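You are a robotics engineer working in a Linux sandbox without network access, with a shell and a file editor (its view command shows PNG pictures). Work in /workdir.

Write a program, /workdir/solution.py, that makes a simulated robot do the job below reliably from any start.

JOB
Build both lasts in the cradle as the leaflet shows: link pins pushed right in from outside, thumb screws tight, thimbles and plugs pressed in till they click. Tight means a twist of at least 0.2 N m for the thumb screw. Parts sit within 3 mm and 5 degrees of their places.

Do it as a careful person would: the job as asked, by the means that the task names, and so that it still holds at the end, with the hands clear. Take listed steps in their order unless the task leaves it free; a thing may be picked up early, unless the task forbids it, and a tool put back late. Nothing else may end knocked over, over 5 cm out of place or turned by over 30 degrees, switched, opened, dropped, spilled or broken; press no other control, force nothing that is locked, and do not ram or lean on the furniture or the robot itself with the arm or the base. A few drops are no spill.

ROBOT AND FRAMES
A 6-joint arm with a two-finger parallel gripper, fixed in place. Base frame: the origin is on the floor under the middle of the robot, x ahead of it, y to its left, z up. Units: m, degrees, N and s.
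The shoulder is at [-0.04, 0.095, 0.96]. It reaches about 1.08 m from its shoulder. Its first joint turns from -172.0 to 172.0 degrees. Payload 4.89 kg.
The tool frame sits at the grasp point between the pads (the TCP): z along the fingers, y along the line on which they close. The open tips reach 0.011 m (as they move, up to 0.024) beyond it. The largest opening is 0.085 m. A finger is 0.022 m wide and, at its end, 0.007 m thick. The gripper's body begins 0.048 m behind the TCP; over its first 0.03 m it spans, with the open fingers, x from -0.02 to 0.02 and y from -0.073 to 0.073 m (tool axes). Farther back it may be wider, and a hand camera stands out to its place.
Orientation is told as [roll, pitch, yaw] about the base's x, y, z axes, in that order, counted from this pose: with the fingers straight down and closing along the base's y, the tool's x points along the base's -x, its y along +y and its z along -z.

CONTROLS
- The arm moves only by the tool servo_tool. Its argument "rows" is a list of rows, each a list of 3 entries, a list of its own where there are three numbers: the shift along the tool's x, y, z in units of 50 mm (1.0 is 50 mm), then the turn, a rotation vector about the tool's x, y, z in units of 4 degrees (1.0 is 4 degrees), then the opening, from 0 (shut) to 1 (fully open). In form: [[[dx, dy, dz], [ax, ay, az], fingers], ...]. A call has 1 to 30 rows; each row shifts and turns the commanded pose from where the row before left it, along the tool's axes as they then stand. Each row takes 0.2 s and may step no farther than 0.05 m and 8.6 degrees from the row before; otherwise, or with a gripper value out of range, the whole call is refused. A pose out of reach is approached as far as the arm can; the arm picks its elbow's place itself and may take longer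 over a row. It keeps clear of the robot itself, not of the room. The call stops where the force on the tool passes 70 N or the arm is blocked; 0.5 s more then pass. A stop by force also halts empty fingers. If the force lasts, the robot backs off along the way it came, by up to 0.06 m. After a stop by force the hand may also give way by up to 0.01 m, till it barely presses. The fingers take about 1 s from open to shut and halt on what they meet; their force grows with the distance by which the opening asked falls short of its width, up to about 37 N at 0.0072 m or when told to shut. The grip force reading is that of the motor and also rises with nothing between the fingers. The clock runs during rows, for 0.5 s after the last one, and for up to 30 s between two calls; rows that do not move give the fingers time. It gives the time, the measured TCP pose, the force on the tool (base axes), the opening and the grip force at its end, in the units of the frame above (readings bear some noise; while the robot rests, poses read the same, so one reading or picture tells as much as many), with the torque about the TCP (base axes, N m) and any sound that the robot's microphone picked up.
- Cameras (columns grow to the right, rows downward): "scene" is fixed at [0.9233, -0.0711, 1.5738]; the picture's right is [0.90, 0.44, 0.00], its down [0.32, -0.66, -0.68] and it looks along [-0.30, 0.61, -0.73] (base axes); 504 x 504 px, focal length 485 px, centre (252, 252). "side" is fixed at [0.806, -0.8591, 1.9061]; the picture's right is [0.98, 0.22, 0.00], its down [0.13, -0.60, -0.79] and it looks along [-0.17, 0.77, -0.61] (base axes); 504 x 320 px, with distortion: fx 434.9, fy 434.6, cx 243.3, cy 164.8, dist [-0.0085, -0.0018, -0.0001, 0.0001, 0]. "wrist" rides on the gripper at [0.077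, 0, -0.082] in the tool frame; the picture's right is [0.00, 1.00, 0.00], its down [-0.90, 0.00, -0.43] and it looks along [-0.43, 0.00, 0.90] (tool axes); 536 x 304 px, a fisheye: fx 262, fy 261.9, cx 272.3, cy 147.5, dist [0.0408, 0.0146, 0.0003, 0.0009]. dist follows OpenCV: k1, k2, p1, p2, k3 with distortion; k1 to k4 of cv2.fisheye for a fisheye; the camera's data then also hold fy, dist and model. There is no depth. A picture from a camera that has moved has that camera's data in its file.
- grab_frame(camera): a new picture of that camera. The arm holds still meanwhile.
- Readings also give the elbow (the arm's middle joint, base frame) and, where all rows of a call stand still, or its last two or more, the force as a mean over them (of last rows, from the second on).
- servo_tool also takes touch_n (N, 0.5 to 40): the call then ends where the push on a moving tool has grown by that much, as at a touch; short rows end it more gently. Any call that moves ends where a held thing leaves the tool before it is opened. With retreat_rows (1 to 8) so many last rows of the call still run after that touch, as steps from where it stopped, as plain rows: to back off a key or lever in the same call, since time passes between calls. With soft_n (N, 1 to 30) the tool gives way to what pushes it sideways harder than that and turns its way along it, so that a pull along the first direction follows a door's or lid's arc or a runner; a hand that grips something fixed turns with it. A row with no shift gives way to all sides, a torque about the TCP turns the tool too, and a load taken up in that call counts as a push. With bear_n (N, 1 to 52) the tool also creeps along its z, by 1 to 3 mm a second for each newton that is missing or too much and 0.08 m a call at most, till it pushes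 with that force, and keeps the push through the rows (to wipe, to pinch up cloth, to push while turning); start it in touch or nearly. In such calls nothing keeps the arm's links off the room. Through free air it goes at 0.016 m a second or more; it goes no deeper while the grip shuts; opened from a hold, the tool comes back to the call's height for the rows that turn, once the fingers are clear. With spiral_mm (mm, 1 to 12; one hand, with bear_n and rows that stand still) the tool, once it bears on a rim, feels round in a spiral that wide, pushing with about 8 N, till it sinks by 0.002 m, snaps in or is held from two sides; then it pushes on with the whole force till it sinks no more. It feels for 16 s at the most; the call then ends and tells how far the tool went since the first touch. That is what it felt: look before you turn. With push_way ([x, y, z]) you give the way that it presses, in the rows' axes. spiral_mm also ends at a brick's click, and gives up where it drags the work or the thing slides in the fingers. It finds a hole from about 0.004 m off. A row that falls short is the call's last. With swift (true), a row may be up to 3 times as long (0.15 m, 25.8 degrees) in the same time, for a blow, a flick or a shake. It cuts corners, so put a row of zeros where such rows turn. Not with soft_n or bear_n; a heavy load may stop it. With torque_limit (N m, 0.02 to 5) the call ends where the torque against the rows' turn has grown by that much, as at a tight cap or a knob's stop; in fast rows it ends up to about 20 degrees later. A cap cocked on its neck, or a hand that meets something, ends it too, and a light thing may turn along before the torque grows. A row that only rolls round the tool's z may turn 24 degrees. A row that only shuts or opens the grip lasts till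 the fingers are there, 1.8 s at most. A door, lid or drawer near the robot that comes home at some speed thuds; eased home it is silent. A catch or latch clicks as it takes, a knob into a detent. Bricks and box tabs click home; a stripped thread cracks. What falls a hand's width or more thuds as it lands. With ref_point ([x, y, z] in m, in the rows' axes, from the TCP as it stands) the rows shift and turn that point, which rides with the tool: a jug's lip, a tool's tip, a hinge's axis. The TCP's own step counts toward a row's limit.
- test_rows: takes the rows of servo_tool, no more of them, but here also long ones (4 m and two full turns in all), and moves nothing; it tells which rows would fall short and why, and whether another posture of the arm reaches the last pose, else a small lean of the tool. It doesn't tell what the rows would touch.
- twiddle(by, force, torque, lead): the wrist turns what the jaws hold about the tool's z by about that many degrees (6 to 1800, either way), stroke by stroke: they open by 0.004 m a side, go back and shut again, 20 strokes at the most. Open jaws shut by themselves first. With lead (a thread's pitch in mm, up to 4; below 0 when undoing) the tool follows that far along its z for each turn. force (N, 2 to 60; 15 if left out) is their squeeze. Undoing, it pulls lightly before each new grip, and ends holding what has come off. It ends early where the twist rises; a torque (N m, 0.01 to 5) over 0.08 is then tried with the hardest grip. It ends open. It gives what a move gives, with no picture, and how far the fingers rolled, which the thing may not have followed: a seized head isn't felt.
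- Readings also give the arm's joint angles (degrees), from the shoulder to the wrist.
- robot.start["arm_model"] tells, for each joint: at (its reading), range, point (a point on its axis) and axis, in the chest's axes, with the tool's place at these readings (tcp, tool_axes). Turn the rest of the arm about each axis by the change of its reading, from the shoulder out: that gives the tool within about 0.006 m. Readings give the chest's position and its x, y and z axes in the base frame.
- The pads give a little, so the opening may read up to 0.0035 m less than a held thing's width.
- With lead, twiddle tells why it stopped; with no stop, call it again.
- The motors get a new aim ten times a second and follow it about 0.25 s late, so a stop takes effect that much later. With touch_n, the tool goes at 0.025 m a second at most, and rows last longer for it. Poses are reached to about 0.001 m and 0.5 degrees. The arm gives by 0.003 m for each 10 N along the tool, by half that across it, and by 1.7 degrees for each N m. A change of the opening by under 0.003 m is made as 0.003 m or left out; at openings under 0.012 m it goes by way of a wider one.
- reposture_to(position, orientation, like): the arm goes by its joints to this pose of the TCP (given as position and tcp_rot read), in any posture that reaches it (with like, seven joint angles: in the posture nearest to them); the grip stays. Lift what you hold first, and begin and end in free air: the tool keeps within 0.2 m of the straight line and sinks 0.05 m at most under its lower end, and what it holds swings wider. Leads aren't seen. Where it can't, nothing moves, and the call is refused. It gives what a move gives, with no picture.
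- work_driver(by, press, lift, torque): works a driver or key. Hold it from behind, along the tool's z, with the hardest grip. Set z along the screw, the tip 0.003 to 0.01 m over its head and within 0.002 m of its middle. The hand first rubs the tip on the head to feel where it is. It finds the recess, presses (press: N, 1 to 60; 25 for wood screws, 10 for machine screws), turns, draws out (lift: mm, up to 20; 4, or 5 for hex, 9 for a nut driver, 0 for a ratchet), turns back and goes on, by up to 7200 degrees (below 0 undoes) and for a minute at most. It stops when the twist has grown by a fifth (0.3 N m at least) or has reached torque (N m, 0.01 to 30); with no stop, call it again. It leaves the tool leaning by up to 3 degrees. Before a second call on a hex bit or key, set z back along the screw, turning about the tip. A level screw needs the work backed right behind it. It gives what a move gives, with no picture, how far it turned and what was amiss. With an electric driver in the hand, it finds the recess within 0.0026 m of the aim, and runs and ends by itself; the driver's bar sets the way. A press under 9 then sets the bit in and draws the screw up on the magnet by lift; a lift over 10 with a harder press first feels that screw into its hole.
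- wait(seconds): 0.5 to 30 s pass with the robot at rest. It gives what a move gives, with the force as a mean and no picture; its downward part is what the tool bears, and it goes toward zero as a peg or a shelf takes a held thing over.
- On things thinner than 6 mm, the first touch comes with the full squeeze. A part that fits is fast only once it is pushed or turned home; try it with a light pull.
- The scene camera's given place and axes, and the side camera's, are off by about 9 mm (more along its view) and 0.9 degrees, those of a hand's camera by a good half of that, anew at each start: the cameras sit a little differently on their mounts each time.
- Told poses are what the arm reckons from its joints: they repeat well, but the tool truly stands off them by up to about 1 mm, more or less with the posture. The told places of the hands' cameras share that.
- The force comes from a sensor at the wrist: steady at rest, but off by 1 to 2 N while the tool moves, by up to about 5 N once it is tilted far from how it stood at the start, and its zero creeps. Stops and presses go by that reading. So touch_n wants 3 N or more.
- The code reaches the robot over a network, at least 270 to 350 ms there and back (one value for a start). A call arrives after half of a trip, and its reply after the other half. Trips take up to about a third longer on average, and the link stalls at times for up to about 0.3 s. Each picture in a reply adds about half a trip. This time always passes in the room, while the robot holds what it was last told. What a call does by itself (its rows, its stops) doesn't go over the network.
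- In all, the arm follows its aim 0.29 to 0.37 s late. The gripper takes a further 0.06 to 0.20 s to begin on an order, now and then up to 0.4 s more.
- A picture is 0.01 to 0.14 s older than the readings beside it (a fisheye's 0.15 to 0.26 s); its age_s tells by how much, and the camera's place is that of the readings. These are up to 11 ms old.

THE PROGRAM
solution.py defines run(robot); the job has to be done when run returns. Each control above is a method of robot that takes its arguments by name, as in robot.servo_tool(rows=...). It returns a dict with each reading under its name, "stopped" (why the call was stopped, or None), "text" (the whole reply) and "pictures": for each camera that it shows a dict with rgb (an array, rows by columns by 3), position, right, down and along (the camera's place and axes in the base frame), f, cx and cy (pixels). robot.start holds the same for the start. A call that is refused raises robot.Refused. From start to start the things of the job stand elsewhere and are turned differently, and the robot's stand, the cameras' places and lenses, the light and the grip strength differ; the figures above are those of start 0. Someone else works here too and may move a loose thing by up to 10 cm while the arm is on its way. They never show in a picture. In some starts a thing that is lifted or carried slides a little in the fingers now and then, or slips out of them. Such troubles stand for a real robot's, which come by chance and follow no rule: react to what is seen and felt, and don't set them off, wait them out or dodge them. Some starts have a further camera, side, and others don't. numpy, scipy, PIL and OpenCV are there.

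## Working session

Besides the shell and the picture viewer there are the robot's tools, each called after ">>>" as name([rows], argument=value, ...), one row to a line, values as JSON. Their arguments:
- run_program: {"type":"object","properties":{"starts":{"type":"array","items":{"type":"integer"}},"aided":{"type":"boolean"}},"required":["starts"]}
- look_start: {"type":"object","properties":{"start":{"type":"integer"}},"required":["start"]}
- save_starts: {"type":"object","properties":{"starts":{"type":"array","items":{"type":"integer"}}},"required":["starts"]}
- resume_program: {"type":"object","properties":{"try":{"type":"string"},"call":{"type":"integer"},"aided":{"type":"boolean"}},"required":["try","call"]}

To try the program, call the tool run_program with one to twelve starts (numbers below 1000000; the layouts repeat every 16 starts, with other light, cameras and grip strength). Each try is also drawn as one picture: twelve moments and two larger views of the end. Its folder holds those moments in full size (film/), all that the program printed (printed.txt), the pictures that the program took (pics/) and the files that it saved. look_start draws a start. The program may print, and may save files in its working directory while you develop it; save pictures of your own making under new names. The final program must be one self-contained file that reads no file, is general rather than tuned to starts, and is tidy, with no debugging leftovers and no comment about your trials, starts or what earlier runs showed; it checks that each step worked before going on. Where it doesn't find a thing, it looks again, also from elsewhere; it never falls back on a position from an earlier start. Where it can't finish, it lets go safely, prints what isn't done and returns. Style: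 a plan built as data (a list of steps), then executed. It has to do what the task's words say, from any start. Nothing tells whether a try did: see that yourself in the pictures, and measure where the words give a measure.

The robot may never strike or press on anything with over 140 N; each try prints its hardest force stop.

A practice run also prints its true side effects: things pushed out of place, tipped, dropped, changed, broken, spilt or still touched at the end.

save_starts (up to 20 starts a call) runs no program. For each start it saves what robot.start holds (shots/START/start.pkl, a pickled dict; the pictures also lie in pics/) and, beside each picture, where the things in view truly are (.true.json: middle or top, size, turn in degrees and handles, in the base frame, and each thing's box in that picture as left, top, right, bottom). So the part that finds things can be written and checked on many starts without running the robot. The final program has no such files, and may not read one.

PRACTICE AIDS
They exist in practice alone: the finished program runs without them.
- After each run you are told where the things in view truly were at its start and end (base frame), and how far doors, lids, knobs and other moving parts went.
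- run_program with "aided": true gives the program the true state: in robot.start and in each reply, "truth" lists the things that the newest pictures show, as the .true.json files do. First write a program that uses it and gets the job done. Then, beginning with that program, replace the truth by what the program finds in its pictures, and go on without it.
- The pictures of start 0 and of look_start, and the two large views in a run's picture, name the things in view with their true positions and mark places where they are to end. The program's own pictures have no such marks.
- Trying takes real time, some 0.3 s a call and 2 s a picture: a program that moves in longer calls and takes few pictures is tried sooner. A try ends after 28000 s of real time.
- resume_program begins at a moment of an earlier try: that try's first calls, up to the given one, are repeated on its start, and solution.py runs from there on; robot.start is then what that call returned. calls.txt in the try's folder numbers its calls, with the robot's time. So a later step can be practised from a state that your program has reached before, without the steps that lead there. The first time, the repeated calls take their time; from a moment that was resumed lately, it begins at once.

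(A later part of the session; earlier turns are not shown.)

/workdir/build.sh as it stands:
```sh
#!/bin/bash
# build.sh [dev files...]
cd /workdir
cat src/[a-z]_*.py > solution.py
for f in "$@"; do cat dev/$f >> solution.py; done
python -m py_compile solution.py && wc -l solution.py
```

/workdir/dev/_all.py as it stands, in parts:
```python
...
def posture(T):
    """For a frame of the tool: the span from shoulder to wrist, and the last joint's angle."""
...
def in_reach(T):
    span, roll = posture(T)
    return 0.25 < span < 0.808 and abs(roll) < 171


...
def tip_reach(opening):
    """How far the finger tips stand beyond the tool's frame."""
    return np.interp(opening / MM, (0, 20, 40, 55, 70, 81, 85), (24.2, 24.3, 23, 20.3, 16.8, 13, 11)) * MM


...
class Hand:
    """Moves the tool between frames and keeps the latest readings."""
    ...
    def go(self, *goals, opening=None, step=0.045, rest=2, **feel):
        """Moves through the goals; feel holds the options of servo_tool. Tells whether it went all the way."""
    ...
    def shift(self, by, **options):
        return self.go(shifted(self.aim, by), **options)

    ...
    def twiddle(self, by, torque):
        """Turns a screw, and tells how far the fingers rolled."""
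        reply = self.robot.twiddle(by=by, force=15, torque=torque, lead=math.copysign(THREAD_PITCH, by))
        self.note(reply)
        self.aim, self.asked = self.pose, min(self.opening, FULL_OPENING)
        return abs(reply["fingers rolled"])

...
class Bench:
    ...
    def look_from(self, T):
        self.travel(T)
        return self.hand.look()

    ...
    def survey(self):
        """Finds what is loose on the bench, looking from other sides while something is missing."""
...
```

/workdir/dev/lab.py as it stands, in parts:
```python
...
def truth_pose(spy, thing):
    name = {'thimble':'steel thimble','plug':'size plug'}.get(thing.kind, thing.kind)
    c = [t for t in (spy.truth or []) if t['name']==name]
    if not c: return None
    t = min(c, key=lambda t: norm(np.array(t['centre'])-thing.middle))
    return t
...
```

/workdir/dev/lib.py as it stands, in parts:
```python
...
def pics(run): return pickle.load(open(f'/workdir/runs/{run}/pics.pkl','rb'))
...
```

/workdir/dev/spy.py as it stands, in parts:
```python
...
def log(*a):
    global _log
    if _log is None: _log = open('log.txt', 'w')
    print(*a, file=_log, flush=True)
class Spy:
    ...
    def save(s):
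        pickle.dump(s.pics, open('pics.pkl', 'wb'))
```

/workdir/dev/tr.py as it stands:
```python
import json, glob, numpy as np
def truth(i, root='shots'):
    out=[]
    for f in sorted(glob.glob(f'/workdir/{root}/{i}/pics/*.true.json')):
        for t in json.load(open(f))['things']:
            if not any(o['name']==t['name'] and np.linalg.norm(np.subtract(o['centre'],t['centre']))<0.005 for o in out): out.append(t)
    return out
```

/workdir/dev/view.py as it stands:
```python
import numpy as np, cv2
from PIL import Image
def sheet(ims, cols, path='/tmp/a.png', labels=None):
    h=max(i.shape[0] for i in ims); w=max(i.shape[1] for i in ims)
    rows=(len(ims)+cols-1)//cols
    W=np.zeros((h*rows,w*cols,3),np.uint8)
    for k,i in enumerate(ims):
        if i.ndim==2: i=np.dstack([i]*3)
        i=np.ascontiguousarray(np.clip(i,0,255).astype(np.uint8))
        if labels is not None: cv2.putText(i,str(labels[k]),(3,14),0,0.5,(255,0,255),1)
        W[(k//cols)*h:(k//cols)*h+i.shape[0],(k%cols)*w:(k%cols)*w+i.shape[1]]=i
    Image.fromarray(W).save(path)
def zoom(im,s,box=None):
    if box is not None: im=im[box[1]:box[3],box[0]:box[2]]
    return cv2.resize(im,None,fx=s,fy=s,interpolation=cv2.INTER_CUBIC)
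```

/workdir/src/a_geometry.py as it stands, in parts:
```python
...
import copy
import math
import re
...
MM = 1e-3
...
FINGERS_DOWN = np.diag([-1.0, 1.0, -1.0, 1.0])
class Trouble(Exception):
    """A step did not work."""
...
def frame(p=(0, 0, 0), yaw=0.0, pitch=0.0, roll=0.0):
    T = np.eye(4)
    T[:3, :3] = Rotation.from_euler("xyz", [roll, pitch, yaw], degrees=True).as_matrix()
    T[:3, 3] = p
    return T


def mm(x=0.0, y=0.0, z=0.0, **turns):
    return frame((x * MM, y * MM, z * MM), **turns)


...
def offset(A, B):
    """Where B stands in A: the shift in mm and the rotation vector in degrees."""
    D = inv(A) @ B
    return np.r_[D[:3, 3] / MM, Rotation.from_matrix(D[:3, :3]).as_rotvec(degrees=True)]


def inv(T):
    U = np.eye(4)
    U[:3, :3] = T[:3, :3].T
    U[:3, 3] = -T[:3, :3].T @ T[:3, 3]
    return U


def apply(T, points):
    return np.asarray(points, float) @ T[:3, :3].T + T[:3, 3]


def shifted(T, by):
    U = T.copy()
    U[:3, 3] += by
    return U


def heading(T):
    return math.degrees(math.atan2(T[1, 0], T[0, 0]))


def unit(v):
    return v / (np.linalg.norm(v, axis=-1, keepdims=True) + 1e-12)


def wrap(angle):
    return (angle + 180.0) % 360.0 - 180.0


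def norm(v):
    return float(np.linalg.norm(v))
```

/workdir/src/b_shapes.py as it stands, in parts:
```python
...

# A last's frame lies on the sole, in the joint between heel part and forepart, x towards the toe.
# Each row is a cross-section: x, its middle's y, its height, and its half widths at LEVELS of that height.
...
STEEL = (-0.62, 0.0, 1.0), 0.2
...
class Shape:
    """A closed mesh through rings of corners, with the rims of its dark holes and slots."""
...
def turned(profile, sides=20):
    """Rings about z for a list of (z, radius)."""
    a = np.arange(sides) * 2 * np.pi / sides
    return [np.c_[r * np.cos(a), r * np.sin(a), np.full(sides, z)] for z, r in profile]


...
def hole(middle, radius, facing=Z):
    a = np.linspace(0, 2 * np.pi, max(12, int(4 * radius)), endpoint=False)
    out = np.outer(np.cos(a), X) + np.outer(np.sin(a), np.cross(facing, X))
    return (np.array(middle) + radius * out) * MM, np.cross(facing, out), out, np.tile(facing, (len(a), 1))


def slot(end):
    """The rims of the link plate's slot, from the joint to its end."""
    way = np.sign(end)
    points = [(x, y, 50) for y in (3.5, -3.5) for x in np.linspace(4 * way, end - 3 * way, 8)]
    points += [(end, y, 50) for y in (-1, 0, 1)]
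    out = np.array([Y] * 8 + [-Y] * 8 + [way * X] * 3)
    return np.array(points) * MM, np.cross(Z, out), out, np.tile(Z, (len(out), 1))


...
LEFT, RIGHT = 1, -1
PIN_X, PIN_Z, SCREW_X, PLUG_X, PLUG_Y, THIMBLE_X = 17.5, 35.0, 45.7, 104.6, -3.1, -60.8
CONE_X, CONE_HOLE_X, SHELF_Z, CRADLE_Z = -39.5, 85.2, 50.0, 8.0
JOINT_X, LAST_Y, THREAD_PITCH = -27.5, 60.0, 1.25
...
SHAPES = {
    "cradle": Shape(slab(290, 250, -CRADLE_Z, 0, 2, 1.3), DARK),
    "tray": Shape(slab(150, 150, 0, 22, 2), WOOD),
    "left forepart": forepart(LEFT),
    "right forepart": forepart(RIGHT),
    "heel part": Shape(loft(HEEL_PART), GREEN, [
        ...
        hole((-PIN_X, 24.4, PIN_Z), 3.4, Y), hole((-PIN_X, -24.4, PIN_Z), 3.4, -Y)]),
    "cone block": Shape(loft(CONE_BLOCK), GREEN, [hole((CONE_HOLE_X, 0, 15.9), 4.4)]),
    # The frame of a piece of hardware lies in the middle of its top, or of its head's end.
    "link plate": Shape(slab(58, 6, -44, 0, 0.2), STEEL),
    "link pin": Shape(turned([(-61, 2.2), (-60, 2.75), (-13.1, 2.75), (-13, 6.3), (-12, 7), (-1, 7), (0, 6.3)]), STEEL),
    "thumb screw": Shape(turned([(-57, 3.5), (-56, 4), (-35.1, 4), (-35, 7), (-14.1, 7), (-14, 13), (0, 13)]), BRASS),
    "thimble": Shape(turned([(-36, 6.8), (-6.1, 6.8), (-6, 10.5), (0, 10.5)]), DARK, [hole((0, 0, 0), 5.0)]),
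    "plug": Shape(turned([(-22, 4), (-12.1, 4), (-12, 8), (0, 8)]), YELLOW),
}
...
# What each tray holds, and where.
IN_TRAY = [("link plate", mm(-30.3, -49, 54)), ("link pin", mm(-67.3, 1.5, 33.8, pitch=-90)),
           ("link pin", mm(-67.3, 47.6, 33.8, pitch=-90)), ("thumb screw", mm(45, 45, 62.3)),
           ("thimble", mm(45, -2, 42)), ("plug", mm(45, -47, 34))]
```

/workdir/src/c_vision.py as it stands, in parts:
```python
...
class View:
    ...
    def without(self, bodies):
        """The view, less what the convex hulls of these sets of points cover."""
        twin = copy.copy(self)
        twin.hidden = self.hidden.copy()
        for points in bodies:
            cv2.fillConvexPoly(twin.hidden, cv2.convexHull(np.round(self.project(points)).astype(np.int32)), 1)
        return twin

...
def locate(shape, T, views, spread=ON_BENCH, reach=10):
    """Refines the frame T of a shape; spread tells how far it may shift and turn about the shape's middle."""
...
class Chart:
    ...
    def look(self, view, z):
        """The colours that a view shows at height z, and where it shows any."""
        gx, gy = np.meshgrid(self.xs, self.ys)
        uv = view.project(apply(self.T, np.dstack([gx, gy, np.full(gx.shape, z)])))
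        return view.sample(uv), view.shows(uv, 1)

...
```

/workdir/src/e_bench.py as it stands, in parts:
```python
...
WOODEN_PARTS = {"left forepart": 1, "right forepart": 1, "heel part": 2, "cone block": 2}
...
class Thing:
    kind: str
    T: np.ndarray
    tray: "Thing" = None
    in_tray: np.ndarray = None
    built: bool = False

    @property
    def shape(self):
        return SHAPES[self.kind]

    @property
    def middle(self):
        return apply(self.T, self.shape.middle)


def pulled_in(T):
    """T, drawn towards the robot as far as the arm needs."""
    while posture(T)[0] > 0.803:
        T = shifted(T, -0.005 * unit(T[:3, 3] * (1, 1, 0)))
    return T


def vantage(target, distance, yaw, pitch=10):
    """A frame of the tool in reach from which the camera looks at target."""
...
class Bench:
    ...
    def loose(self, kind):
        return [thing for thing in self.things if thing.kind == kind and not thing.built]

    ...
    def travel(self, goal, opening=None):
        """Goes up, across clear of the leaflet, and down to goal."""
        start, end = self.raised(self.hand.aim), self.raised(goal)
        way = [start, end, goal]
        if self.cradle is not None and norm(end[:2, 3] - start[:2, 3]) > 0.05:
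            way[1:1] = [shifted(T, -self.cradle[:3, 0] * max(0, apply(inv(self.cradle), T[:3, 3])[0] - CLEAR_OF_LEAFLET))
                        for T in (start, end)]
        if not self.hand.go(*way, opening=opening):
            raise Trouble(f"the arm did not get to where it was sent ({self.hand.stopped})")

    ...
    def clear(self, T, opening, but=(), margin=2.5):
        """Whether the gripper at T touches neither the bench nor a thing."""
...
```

View /tmp/a.png

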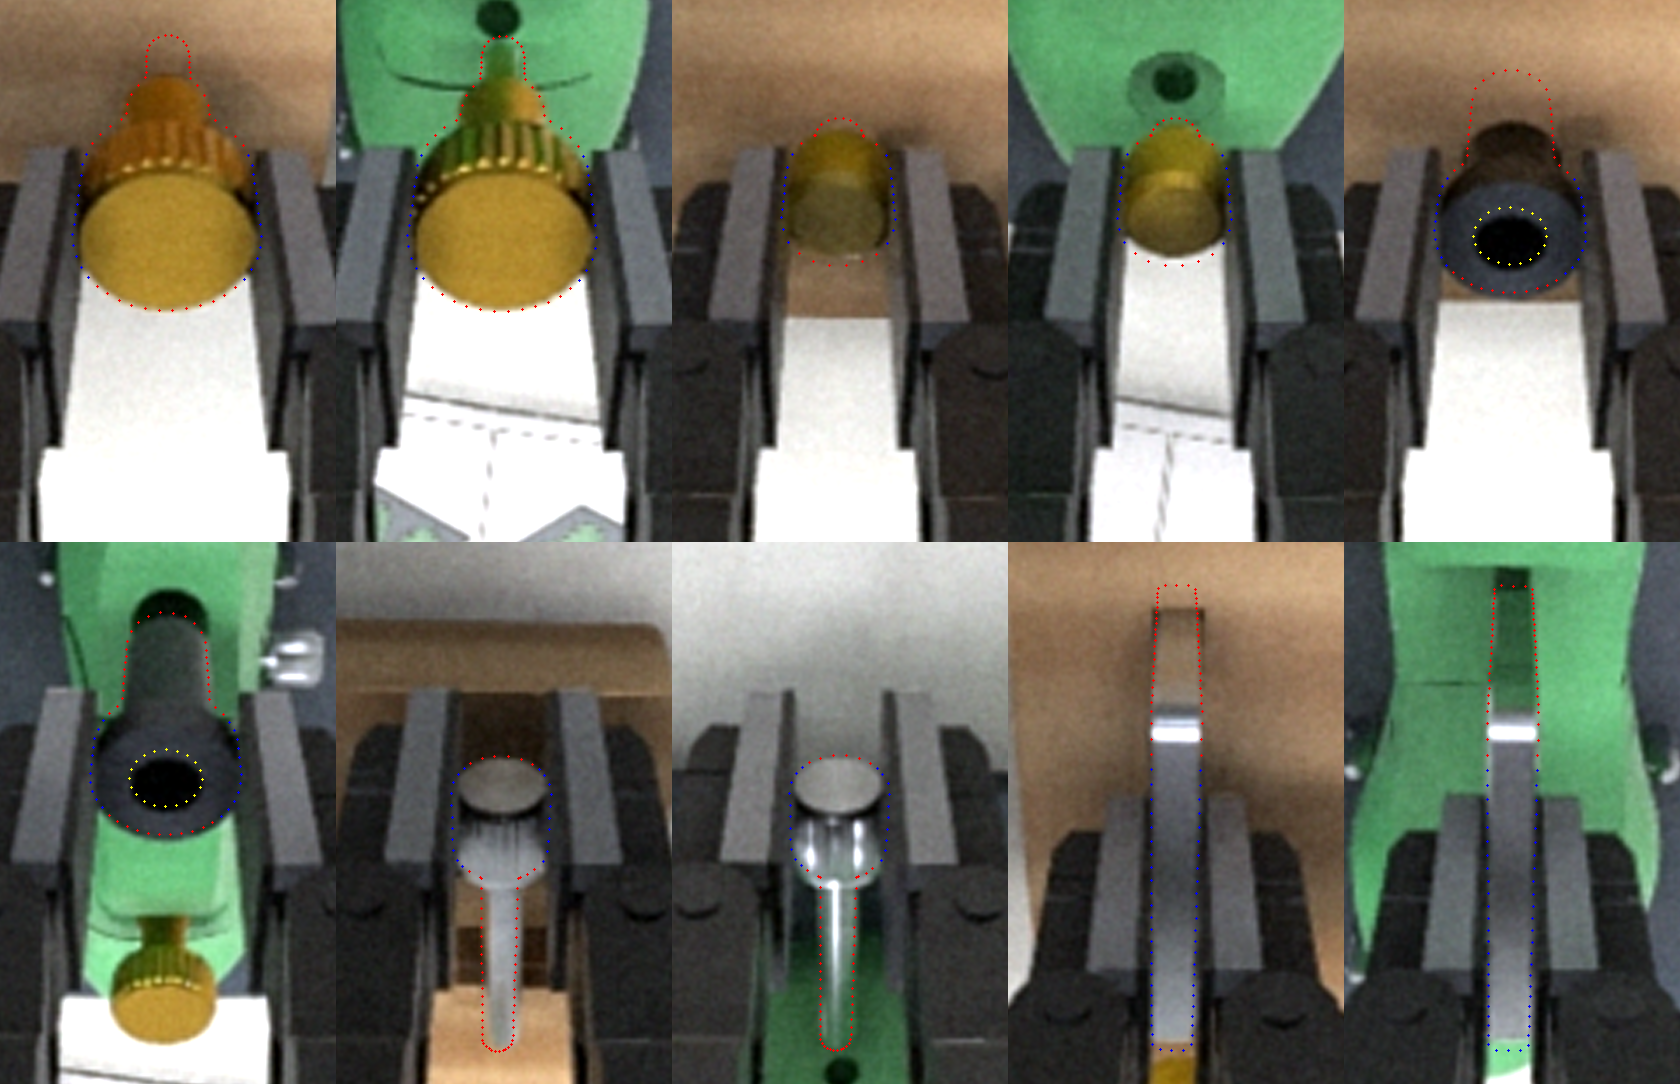

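```bash
cd /workdir; python - <<'EOF'
s=open('src/b_shapes.py').read()
s=s.replace('''    "link pin": Shape(turned([(-61, 2.2), (-60, 2.75), (-13.1, 2.75), (-13, 6.3), (-12, 7), (-1, 7), (0, 6.3)]), STEEL),''',
'''    "link pin": Shape(apply(frame(pitch=-90), turned([(-61, 2.2), (-60, 2.75), (-13.1, 2.75), (-13, 6.3), (-12, 7), (-1, 7), (0, 6.3)])), STEEL),''')
s=s.replace('[hole((0, 0, 0), 5.0)]','[hole((0, 0, 0), 4.6)]').replace('(-12, 8), (0, 8)])','(-12, 8), (-1, 8), (0, 7)])').replace('(-14, 13), (0, 13)])','(-13, 13), (-0.7, 13), (0, 12.4)])').replace('(-14.1, 7)','(-13.1, 7)')
s=s.replace('mm(-67.3, 1.5, 33.8, pitch=-90)','mm(-67.3, 1.5, 33.8)').replace('mm(-67.3, 47.6, 33.8, pitch=-90)','mm(-67.3, 47.6, 33.8)')
open('src/b_shapes.py','w').write(s)
s=open('src/e_bench.py').read()
s=s.replace('''    in_tray: np.ndarray = None
    built: bool = False
''','''    in_tray: np.ndarray = None
    built: bool = False
    side: int = 0
''')
s=s.replace('''        return apply(self.T, self.shape.middle)
''','''        return apply(self.T, self.shape.middle)

    @property
    def corners(self):
        return apply(self.T, self.shape.corners)
''')
s=s.replace('way = [start, end, goal]','way = [start, end, end, goal]')
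s=s.replace('''        if not self.hand.go(*way, opening=opening):''','''        if not self.hand.go(start, *way, opening=opening):''')
open('src/e_bench.py','w').write(s)
EOF
cat > src/f_handling.py <<'EOF'
# ---------------------------------------------------------------- taking and placing

@dataclass(frozen=True)
class Handling:
    """How a kind of thing is held and brought to its seat, in mm."""
    hold: tuple         # x and z of the finger tips in the thing's frame
    width: float        # between the pads
    opening: float      # of the fingers on their way in and out
    tip: tuple          # the point that has to find its place
    lead: float         # how far before its seat the thing may first touch
    aside: float = 0    # how far it keeps along x from its neighbour until then
    short: float = 0    # how far before its seat it is let go
    way: tuple = (0, 0, -1)
    turns: tuple = (0,)  # about its z, that leave it as it was


ROUND = (0, 30, -30, 60, -60, 90, -90, 135, -135, 180)
HANDLING = {
    "left forepart": Handling((66, 4), 82, 85, (70, 0, 0), 24),
    "right forepart": Handling((66, 4), 82, 85, (70, 0, 0), 24),
    "heel part": Handling((-55, 31), 54, 72, (-50, 0, 0), 24, aside=-2.5),
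    "cone block": Handling((38, 8), 41, 62, (40, 0, 0), 21, aside=2.5),
    "link plate": Handling((0, -14), 6, 20, (0, 0, -44), 32, turns=(0, 180)),
    "link pin": Handling((-1.5, -8), 13.5, 24, (61, 0, 0), 52, way=(1, 0, 0)),
    "thumb screw": Handling((0, -10), 26, 40, (0, 0, -57), 25, short=5.5, turns=ROUND),
    "thimble": Handling((0, -9), 21, 35, (0, 0, -36), 34, short=7, turns=ROUND),
    "plug": Handling((0, -6), 16, 30, (0, 0, -22), 15, short=4, turns=ROUND),
}
# Where to try next, in mm across the way in, when a thing stops short.
PROBES = [(0, 0), (1, 0), (-1, 0), (0, 1), (0, -1), (1, 1), (-1, -1), (1, -1), (-1, 1), (2, 0), (-2, 0), (0, 2), (0, -2)]
HOVER = 0.1


def from_above(x, z, width, yaw=0, pitch=0):
    """The tool's frame with the lowest corner of its finger tips at x and z, in mm."""
    corner = 11 * abs(math.sin(math.radians(pitch)))
    return mm(x, 0, z + corner, yaw=yaw, pitch=pitch) @ FINGERS_DOWN @ frame((0, 0, -tip_reach(width * MM)))


def exact_grips(kind):
    """Frames of the tool in a thing's that are fit for building it in, the best first."""
    how = HANDLING[kind]
    x, z = how.hold
    return [from_above(x, z + up, how.width, 0, pitch)
            for pitch in (0, -8, 8, -16) for up in ((0, 7) if kind in WOODEN_PARTS else (0,))]


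def rough_grips(kind):
    """Further grips, good enough to bring a wooden part to a handier spot."""
    how = HANDLING[kind]
    x, z = how.hold
    slim = kind == "cone block"
    ways = [(abs(pitch) + 1.5 * abs(skew) + abs(along) + up, from_above(x + along, z + up, how.width, turn + skew, pitch))
            for turn in (0, 180) for pitch in range(-45, 46, 9) for up in (0, 7)
            for skew in ((0, 10, -10, 20, -20) if slim else (0,)) for along in ((0, -12, -24, 12) if slim else (0,))]
    return [grip for _, grip in sorted(ways, key=lambda way: way[0])]


class Handler(Bench):
    """Takes things up, carries them and puts them in."""

    def __init__(self, hand):
        super().__init__(hand)
        self.seen_in_hand = None

    @property
    def load(self):
        """The frame of the held thing."""
        return self.hand.pose @ self.in_hand

    def can_grip(self, thing, T, grip):
        tool = T @ grip
        return (in_reach(tool) and in_reach(shifted(tool, 0.05 * Z))
                and self.clear(tool, HANDLING[thing.kind].opening * MM, but=[thing]))

    def direct_grip(self, thing, T, seat):
        """A turn of the thing's frame and a grip with which it can go straight from T to its seat, or None."""
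        for grip in exact_grips(thing.kind):
            for turn in HANDLING[thing.kind].turns:
                if self.can_grip(thing, T @ frame(yaw=turn), grip) and in_reach(shifted(seat @ grip, 0.05 * Z)):
                    return turn, grip
        return None

    def free_spots(self, thing):
        """Frames on the bench beside the cradle where a thing would stand clear of the others, the nearest first."""
        others = np.vstack([apply(other.T, other.shape.skin[::3]) for other in self.things if other is not thing])[:, :2]
        places = [apply(self.top, (x, y * side, 0))
                  for x in np.arange(-0.12, 0.11, 0.02) for y in np.arange(0.18, 0.41, 0.02) for side in (LEFT, RIGHT)]
        middle = thing.shape.middle * (1, 1, 0)
        room = norm(np.ptp(thing.shape.corners, axis=0)[:2]) / 2 + 0.012
        for place in sorted(places, key=lambda place: norm(place - thing.middle)):
            if np.linalg.norm(others - place[:2], axis=1).min() > room:
                for yaw in (0, 45, -45, 90, -90):
                    yield frame(place, heading(self.cradle) + yaw) @ frame(-middle)

    def detour(self, thing, seat):
        """A grip and a spot on the bench by way of which a thing can get to its seat."""
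        grips = (grip for grip in rough_grips(thing.kind) if self.can_grip(thing, thing.T, grip))
        for grip in itertools.islice(grips, 8):
            for spot in self.free_spots(thing):
                if self.can_grip(thing, spot, grip) and self.direct_grip(thing, spot, seat):
                    return grip, spot
        raise Trouble(f"the {thing.kind} can't be gripped where it lies")

    def inspect(self, thing):
        """Goes over a thing and measures where it lies."""
        how = HANDLING[thing.kind]
        tool = thing.T @ from_above(*how.hold, how.width)
        if abs(posture(tool)[1]) > 160:
            tool = tool @ frame(yaw=180)
        self.travel(pulled_in(shifted(tool, HOVER * Z)), how.opening * MM)
        view = self.hand.look()
        if thing.tray:
            result = locate(thing.tray.shape, thing.tray.T, [view], (5, 5, 0, 0, 0, 3), 5)
            thing.tray.T = result.T
            for content in self.things:
                if content.tray is thing.tray:
                    content.T = thing.tray.T @ content.in_tray
        else:
            result = locate(thing.shape, thing.T, [view])
            thing.T = result.T
        if result.support < 0.6:
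            raise Trouble(f"the {thing.kind} is not where it was")

    def take(self, thing, grip):
        hand, how = self.hand, HANDLING[thing.kind]
        tool = thing.T @ grip
        above = pulled_in(shifted(tool, HOVER * Z))
        if norm(offset(hand.aim, above)[3:]) > 10:
            self.travel(above)
        if not hand.go(above, shifted(tool, 0.045 * Z), tool, step=0.005, touch_n=6):
            raise Trouble(f"the fingers met something on their way to the {thing.kind}")
        hand.grip(0)
        if abs(hand.opening / MM - how.width) > (8 if thing.kind in WOODEN_PARTS else 2.5):
            hand.grip(how.opening * MM)
            raise Trouble(f"the fingers did not close on the {thing.kind}")
        self.in_hand = self.centred(thing, inv(hand.pose) @ thing.T)
        self.held, self.width, thing.tray = thing, hand.opening, None
        view = hand.look()
        if thing.kind in WOODEN_PARTS:
            self.in_hand = inv(hand.pose) @ locate(thing.shape, thing.T, [view], (3, 3, 0, 0, 0, 3), 8).T
            self.seen_in_hand = inv(hand.pose) @ locate(thing.shape, self.load, [view], (8, 3, 8, 3, 8, 3), 6).T
        hand.shift(0.025 * Z, step=0.008)
        self.check_hold()

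    @staticmethod
    def centred(thing, T):
        """The frame T of a piece of hardware in the tool's, once the pads have squared it up."""
        if thing.kind in WOODEN_PARTS:
            return T
        y = Y * np.sign(T[1, 1])
        x = unit(T[:3, 0] - y * (T[:3, 0] @ y))
        U = frame(T[:3, 3] * (1, 0, 1))
        U[:3, :3] = np.array([x, y, np.cross(x, y)]).T
        return U

    def check_hold(self):
        if self.hand.opening < self.width - 4 * MM:
            kind, self.held = self.held.kind, None
            raise Trouble(f"the {kind} slipped out of the fingers")

    def watch_load(self, view):
        """Follows the held thing if it has slid in the fingers."""
        self.check_hold()
        if self.held.kind in WOODEN_PARTS:
            before = self.hand.pose @ self.seen_in_hand
            result = locate(self.held.shape, before, [view], (8, 3, 8, 3, 8, 3), 16)
            if result.support > 0.5 and np.abs(result.values).max() > 1.3:
                seen = inv(self.hand.pose) @ result.T
                self.in_hand, self.seen_in_hand = seen @ inv(self.seen_in_hand) @ self.in_hand, seen

    def line_up(self, T, way):
        """Brings the held thing to T, its tip as true across the way in as the arm can."""
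        hand, tip = self.hand, np.array(HANDLING[self.held.kind].tip) * MM
        hand.go(T @ inv(self.in_hand), step=0.01)
        for _ in range(2):
            miss = apply(T, tip) - apply(self.load, tip)
            miss -= way * (miss @ way)
            if np.abs(miss).max() < 0.5 * MM:
                break
            hand.shift(miss)

    def put_in(self, seat):
        """Slides the held thing into its seat, feeling about for it if it stops short."""
        hand, how = self.hand, HANDLING[self.held.kind]
        way, tip, out = seat[:3, :3] @ how.way, np.array(how.tip) * MM, how.lead
        first = Z if how.way[0] else seat[:3, 1]
        if how.aside and not hand.go(shifted(seat @ mm(how.aside), -way * out * MM) @ inv(self.in_hand), step=0.005, touch_n=5):
            raise Trouble(f"the {self.held.kind} met something on its way down")
        for a, b in PROBES:
            self.line_up(shifted(seat, (a * first + b * np.cross(way, first) - out * way) * MM), way)
            hand.shift(way * (out - how.short + 2.5) * MM, step=0.0015, touch_n=5)
            self.check_hold()
            left = (apply(seat, tip) - apply(self.load, tip)) @ way / MM
            if left < how.short + 2.5:
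                return
            out = min(how.lead, left + 3)
            hand.shift(-way * max(out - left, 2) * MM, step=0.003)
        raise Trouble(f"the {self.held.kind} does not go in")

    def let_go(self, T):
        thing, self.held = self.held, None
        thing.T = T
        self.hand.grip(HANDLING[thing.kind].opening * MM)

    def set_down(self, spot):
        hand = self.hand
        self.travel(shifted(spot, 0.03 * Z) @ inv(self.in_hand))
        self.watch_load(hand.look())
        hand.go(shifted(spot, 0.012 * Z) @ inv(self.in_hand), step=0.005, touch_n=5)
        hand.shift(-0.018 * Z, step=0.0015, touch_n=5)
        self.let_go(spot)

    def fetch(self, kind, side, seat):
        """Takes up the loose thing of a kind that lies farthest to one side, gripped so that it can go to seat."""
        if not self.loose(kind):
            raise Trouble(f"no {kind} is left")
        thing = max(self.loose(kind), key=lambda thing: side * thing.middle @ self.cradle[:3, 1])
        for _ in range(3):
            self.inspect(thing)
            choice = self.direct_grip(thing, thing.T, seat)
            if choice:
                thing.T = thing.T @ frame(yaw=choice[0])
                return self.take(thing, choice[1])
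            if kind not in WOODEN_PARTS:
                break
            grip, spot = self.detour(thing, seat)
            self.take(thing, grip)
            self.set_down(spot)
        raise Trouble(f"the {kind} can't be gripped where it lies")


EOF
cat > src/g_job.py <<'EOF'
# ---------------------------------------------------------------- the job

FOREPART = {LEFT: "left forepart", RIGHT: "right forepart"}
TWIST = 0.35


class Builder(Handler):
    """The steps of the leaflet."""

    def part(self, kind, side):
        kind = FOREPART[side] if kind == "forepart" else kind
        return next((thing for thing in self.things if thing.built and thing.side == side and thing.kind == kind), None)

    def nominal(self, side):
        return self.cradle @ mm(JOINT_X, side * LAST_Y)

    def joint(self, side):
        """The frame in the middle of the link plate's slot."""
        rear, front = apply(self.part("heel part", side).T, (-0.029, 0, 0)), apply(self.part("forepart", side).T, (0.029, 0, 0))
        return frame((rear + front) / 2, math.degrees(math.atan2(*(front - rear)[1::-1])))

    def seat(self, kind, side, host):
        """Where a thing belongs, going by the parts that are in."""
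        if host is None:
            return self.nominal(side) @ mm(-0.5)
        base = self.joint(side) if host == "joint" else self.part(host, side).T
        if kind == "heel part":
            return self.nominal(side) @ mm(offset(self.nominal(side), base)[0] - 0.5)
        if kind == "link pin":
            x, y = (PIN_X, 40.5) if host == "forepart" else (-PIN_X, 39.5)
            return base @ mm(x, side * y, PIN_Z, yaw=-90 * side)
        return base @ {"link plate": mm(z=66), "cone block": mm(CONE_X, 0, SHELF_Z), "thumb screw": mm(SCREW_X, 0, 101),
                       "thimble": mm(THIMBLE_X, 0, 101), "plug": mm(PLUG_X, side * PLUG_Y, 51)}[kind]

    def measure(self, side, view):
        """Refines the frames of a last's forepart and heel part."""
        covers = [thing.corners for thing in self.things
                  if thing.built and thing.kind in ("cone block", "link plate", "link pin", "thumb screw", "thimble", "plug")]
        if self.held:
            covers.append(apply(self.load, self.held.shape.corners))
        view = view.without(covers)
        for part in filter(None, (self.part("forepart", side), self.part("heel part", side))):
            result = locate(part.shape, part.T, [view], (2, 2, 0, 0, 0, 1.5), 5)
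            if result.count > 20 and result.support > 0.4:
                part.T = result.T

    def look_at_last(self, side):
        target = self.nominal(side) @ mm(10, 0, SHELF_Z)
        self.travel(vantage(target[:3, 3], 0.17, heading(target), 15), 0.06)
        self.measure(side, self.hand.look())

    def build_in(self, kind, side, host=None):
        how = HANDLING[kind]
        self.fetch(kind, side, self.seat(kind, side, host))
        seat = self.seat(kind, side, host)
        before = 52 if how.aside else how.lead + 6
        self.travel(seat @ mm(how.aside) @ frame(-np.array(how.way) * before * MM) @ inv(self.in_hand))
        view = self.hand.look()
        self.watch_load(view)
        if kind in ("thumb screw", "thimble", "plug"):
            self.measure(side, view)
            seat = self.seat(kind, side, host)
        self.hand.clicks = 0
        self.put_in(seat)
        thing = self.held
        self.let_go(seat)
        thing.built, thing.side = True, side
        if kind in WOODEN_PARTS:
            self.look_at_last(side)

    def square_up(self, side):
        """Straightens a last, which the pins have pushed aside, by pinching it at its joint."""
        hand = self.hand
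        self.look_at_last(side)
        ahead = offset(self.nominal(side), self.joint(side))[0]
        tool = self.nominal(side) @ from_above(ahead, 44, 47)
        self.travel(shifted(tool, 0.03 * Z), 0.062)
        if not hand.go(tool, step=0.003, touch_n=5):
            raise Trouble("the fingers met something beside the joint")
        hand.grip(0.044)
        if abs(ahead) > 0.7:
            hand.shift(-ahead * MM * self.cradle[:3, 0], step=0.0005, touch_n=10)
        hand.grip(0.062)
        self.look_at_last(side)

    def tighten(self, side):
        hand, screw = self.hand, self.part("thumb screw", side)
        rolled = 0
        while rolled < 2400:
            down = min(rolled / 360 * THREAD_PITCH, 5)
            hand.go(screw.T @ from_above(0, 5 - down - 10, 26), opening=0.038, step=0.005)
            rolled += hand.twiddle(600, TWIST)
            if hand.stopped:
                break
        if not hand.stopped or rolled < 1000:
            raise Trouble("the thumb screw does not take")

    def press(self, kind, side):
        hand, thing = self.hand, self.part(kind, side)
        top = thing.T @ from_above(0, 0, 0)
        hand.go(shifted(top, 0.015 * Z), step=0.01)
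        hand.grip(0)
        for push in (28, 40):
            if not hand.clicks:
                hand.go(shifted(top, 0.004 * Z), step=0.002, touch_n=push)
                hand.shift(-0.019 * Z, step=0.001, touch_n=push)
                hand.go(shifted(top, 0.015 * Z), step=0.01)
        if not hand.clicks:
            raise Trouble(f"the {kind} did not click")


def make_plan():
    both = (LEFT, RIGHT)
    plan = [(Builder.find_cradle,), (Builder.survey,)]
    plan += [(Builder.build_in, FOREPART[side], side) for side in both]
    plan += [(Builder.build_in, "heel part", side, "forepart") for side in both]
    plan += [(Builder.build_in, "link plate", side, "joint") for side in both]
    for side in both:
        plan += [(Builder.build_in, "link pin", side, host) for host in ("forepart", "heel part")]
        plan += [(Builder.square_up, side)]
    plan += [(Builder.build_in, "cone block", side, "joint") for side in both]
    for side in both:
        plan += [(Builder.build_in, "thumb screw", side, "forepart"), (Builder.tighten, side)]
    for kind, host in (("plug", "forepart"), ("thimble", "heel part")):
        for side in both:
            plan += [(Builder.build_in, kind, side, host), (Builder.press, kind, side)]
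    return plan


EOF
sed -i 's/^import math$/import itertools\nimport math/' src/a_geometry.py
cd dev; cat > t22.py <<'EOF'
exec(open('lib.py').read())
from tr import truth
C=pickle.load(open('cradles.pkl','rb'))
def bench_of(i):
    b=Builder(None); b.cradle=C[i].copy(); b.cradle[2,3]=0.748; b.things=[Thing('cradle',b.cradle,built=True)]
    for t in truth(i):
        k=t['name']
        if k in WOODEN_PARTS: b.things.append(Thing(k,frame((*t['centre'][:2],0.74),t['yaw'])@frame(-SHAPES[k].middle*(1,1,0))))
        if k=='link plate':
            yaw=heading(b.cradle)+(t['yaw']-heading(b.cradle)+90)%180-90
            tray=Thing('tray',frame((*t['centre'][:2],0.74),yaw)@mm(30.3,49)); b.things+=[tray]+[Thing(k,tray.T@U,tray,U) for k,U in IN_TRAY]
    return b
def desc(kind,G):
    how=HANDLING[kind]; D=G@frame((0,0,tip_reach(how.width*MM)))@inv(FINGERS_DOWN); r=Rotation.from_matrix(D[:3,:3]).as_euler('xyz',degrees=True)
    return 'x%+d z%+d pitch%d yaw%d'%(round(D[0,3]*1000-how.hold[0]),round(D[2,3]*1000-how.hold[1]),round(r[1]),round(r[2]))
if __name__=='__main__':
  for i in range(16):
    b=bench_of(i); out=[]; t0=time.time()
    for step in make_plan():
        if step[0] is not Builder.build_in: continue
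        kind,side,host=(step[1:]+(None,))[:3]; seat=b.seat(kind,side,host)
        thing=max(b.loose(kind), key=lambda thing: side * thing.middle @ b.cradle[:3, 1])
        c=b.direct_grip(thing,thing.T,seat)
        if c is None:
            try:
                g,spot=b.detour(thing,seat); out.append(f'{kind}{side} DETOUR {desc(kind,g)} -> {offset(b.cradle,spot@frame(thing.shape.middle))[[0,1,5]].round()}')
            except Trouble as e: out.append(f'{kind}{side} FAIL')
        elif c[0] or not np.allclose(c[1],exact_grips(kind)[0]): out.append(f'{kind}{side} turn{c[0]} {desc(kind,c[1])}')
        thing.T=seat; thing.built=True; thing.side=side; thing.tray=None
    print(i,'%.1fs'%(time.time()-t0),' | '.join(out))
EOF
python t22.py
```

```text
0 0.3s left forepart1 turn0 x+0 z+7 pitch0 yaw0 | heel part1 DETOUR x+0 z+0 pitch0 yaw180 -> [-120.  200.    0.] | cone block1 DETOUR x+0 z+8 pitch-45 yaw10 -> [100. 280.   0.] | cone block-1 turn0 x+0 z+3 pitch-16 yaw0
1 0.2s 
2 0.2s cone block1 turn0 x+0 z+2 pitch-8 yaw0
3 0.2s cone block-1 turn0 x+0 z+3 pitch-16 yaw0
4 0.2s 
5 0.2s 
6 0.2s right forepart-1 turn0 x+0 z+7 pitch0 yaw0
7 0.2s heel part1 DETOUR x+0 z+0 pitch0 yaw180 -> [-80. 200.   0.]
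8 0.2s 
9 0.3s right forepart-1 turn0 x+0 z+2 pitch8 yaw0
10 0.3s 
11 0.4s cone block1 DETOUR x+0 z+6 pitch-36 yaw0 -> [100. 320.  45.]
12 0.2s left forepart1 turn0 x+0 z+7 pitch0 yaw0
13 0.2s 
14 0.2s 
15 0.2s 
```

```bash
cd /workdir; cat > src/h_run.py <<'EOF'
def run(robot):
    builder = Builder(Hand(robot))
    carry_out(builder, make_plan())


def carry_out(builder, plan):
    for done, (action, *details) in enumerate(plan):
        for attempt in range(3):
            try:
                action(builder, *details)
                break
            except Trouble as trouble:
                print(trouble)
                if builder.held or attempt == 2 or details[0] not in WOODEN_PARTS:
                    raise
                builder.survey()
EOF
cat > dev/trace.py <<'EOF'
# ---- tracing
import sys
NAMES = {'thimble':'steel thimble','plug':'size plug'}
CUR = {}
def _kind(shape): return next((k for k, s in SHAPES.items() if s is shape), '?')
def _truth_of(kind, middle):
    c = [t for t in (CUR['spy'].truth or []) if t['name'] == NAMES.get(kind, kind)]
    return min(c, key=lambda t: norm(np.array(t['centre'])-middle)) if c else None
_locate = locate
def locate(shape, T, views, *a, **k):
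    r = _locate(shape, T, views, *a, **k)
    who = sys._getframe(1).f_code.co_name
    if who not in ('search',):
        b = CUR['b']; t = _truth_of(_kind(shape), apply(r.T, shape.middle))
        err = '' if t is None else 'err %s %.1f' % (((apply(r.T, shape.middle)-t['centre']) @ r.T[:3,:3]*1000).round(1), wrap(heading(r.T)-t['yaw']))
        log(f'  fit {who} {_kind(shape)} v={r.values.round(1)} s={r.support:.2f} n={r.count} e={r.error:.2f} at {offset(b.cradle, r.T)[[0,1,5]].round(1)} {err}')
    return r
_look = Hand.look
def look(self):
    v = _look(self); b = CUR['b']; d = CUR['spy'].pics[-1]
    d['who'] = sys._getframe(1).f_code.co_name
    if b.held:
        d['held'] = b.held.kind; d['in_hand'] = b.in_hand
        m = apply(b.load, b.held.shape.middle); t = _truth_of(b.held.kind, m)
        if t: 
            e = (t['centre']-m) @ self.pose[:3,:3]*1000
            log(f"  HELD {b.held.kind} [{CUR['spy'].n}] truth-belief in tool {e.round(1)} tilt {t['tilt']}" + (' SLID' if norm(e) > 2.5 else ''))
    return v
Hand.look = look
_line_up = Handler.line_up
def line_up(self, T, way):
    _line_up(self, T, way); tip = np.array(HANDLING[self.held.kind].tip)*MM
    log('  lined', offset(T @ frame(tip), self.load @ frame(tip)).round(1))
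Handler.line_up = line_up
_let_go = Handler.let_go
def let_go(self, T, *a, **k):
    log('  letgo', self.held.kind, offset(T, self.load).round(1)); _let_go(self, T, *a, **k)
Handler.let_go = let_go
_Trouble_init = Trouble.__init__
def _init(self, *a): log('TROUBLE', *a); _Trouble_init(self, *a)
Trouble.__init__ = _init
def snap(b, index):
    ix = lambda t: None if t is None else b.things.index(t)
    things = [{k: (('ref', ix(v)) if isinstance(v, Thing) else v) for k, v in vars(t).items()} for t in b.things]
    own = {k: (('ref', ix(v)) if isinstance(v, Thing) else v) for k, v in vars(b).items() if k not in ('hand', 'things')}
    hand = {k: v for k, v in vars(b.hand).items() if k in ('white', 'mount', 'aim', 'asked', 'clicks')}
    pickle.dump(dict(index=index, things=things, own=own, hand=hand, white=b.hand.white, mount=b.hand.mount, cradle=b.cradle), open(f"state_{CUR['spy'].n}.pkl", 'wb'))
def restore(b, path):
    s = pickle.load(open(path, 'rb'))
    b.things = [Thing(d['kind'], d['T']) for d in s['things']]
    de = lambda v: b.things[v[1]] if isinstance(v, tuple) and len(v) == 2 and isinstance(v[0], str) and v[0] == 'ref' else v
    for t, d in zip(b.things, s['things']): vars(t).update({k: de(v) for k, v in d.items()})
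    vars(b).update({k: de(v) for k, v in s['own'].items()}); vars(b.hand).update(s['hand'])
    return s['index']
def report(b):
    for t in CUR['spy'].truth or []:
        p = apply(inv(b.cradle), t['centre'])*1000
        if abs(p[0]) < 150 and abs(p[1]) < 130: log('  TRUTH', t['name'], p.round(1), 'yaw', round(wrap(t['yaw']-heading(b.cradle))), 'tilt', t['tilt'])
def run(robot):
    first = RESUME[1] if RESUME else 0
    spy = Spy(robot, first); b = Builder(Hand(spy)); CUR.update(spy=spy, b=b)
    plan = make_plan(); start = restore(b, f'/workdir/runs/{RESUME[0]}/state_{first}.pkl') if RESUME else 0
    def traced(i, step):
        def action(b, *d):
            log(f"== STEP {i} [{spy.n}] {step[0].__name__} {d}"); snap(b, i); spy.save(); return step[0](b, *d)
        action.__name__ = step[0].__name__
        return (action,) + tuple(step[1:])
    try:
        carry_out(b, [traced(i, s) for i, s in enumerate(plan)][start:STOP])
        if AFTER: AFTER(b)
        if b.cradle is not None and STOP is None:
            b.look_from(vantage(apply(b.cradle, (0, 0, 0.03)), 0.28, heading(b.cradle), 15)); log('== END'); report(b)
    except Exception: log(traceback.format_exc()); print(traceback.format_exc()[-300:])
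    finally: spy.save()
RESUME = STOP = AFTER = None
EOF
./build.sh spy.py trace.py; python -c "import solution"
```

```text
1346 solution.py
```

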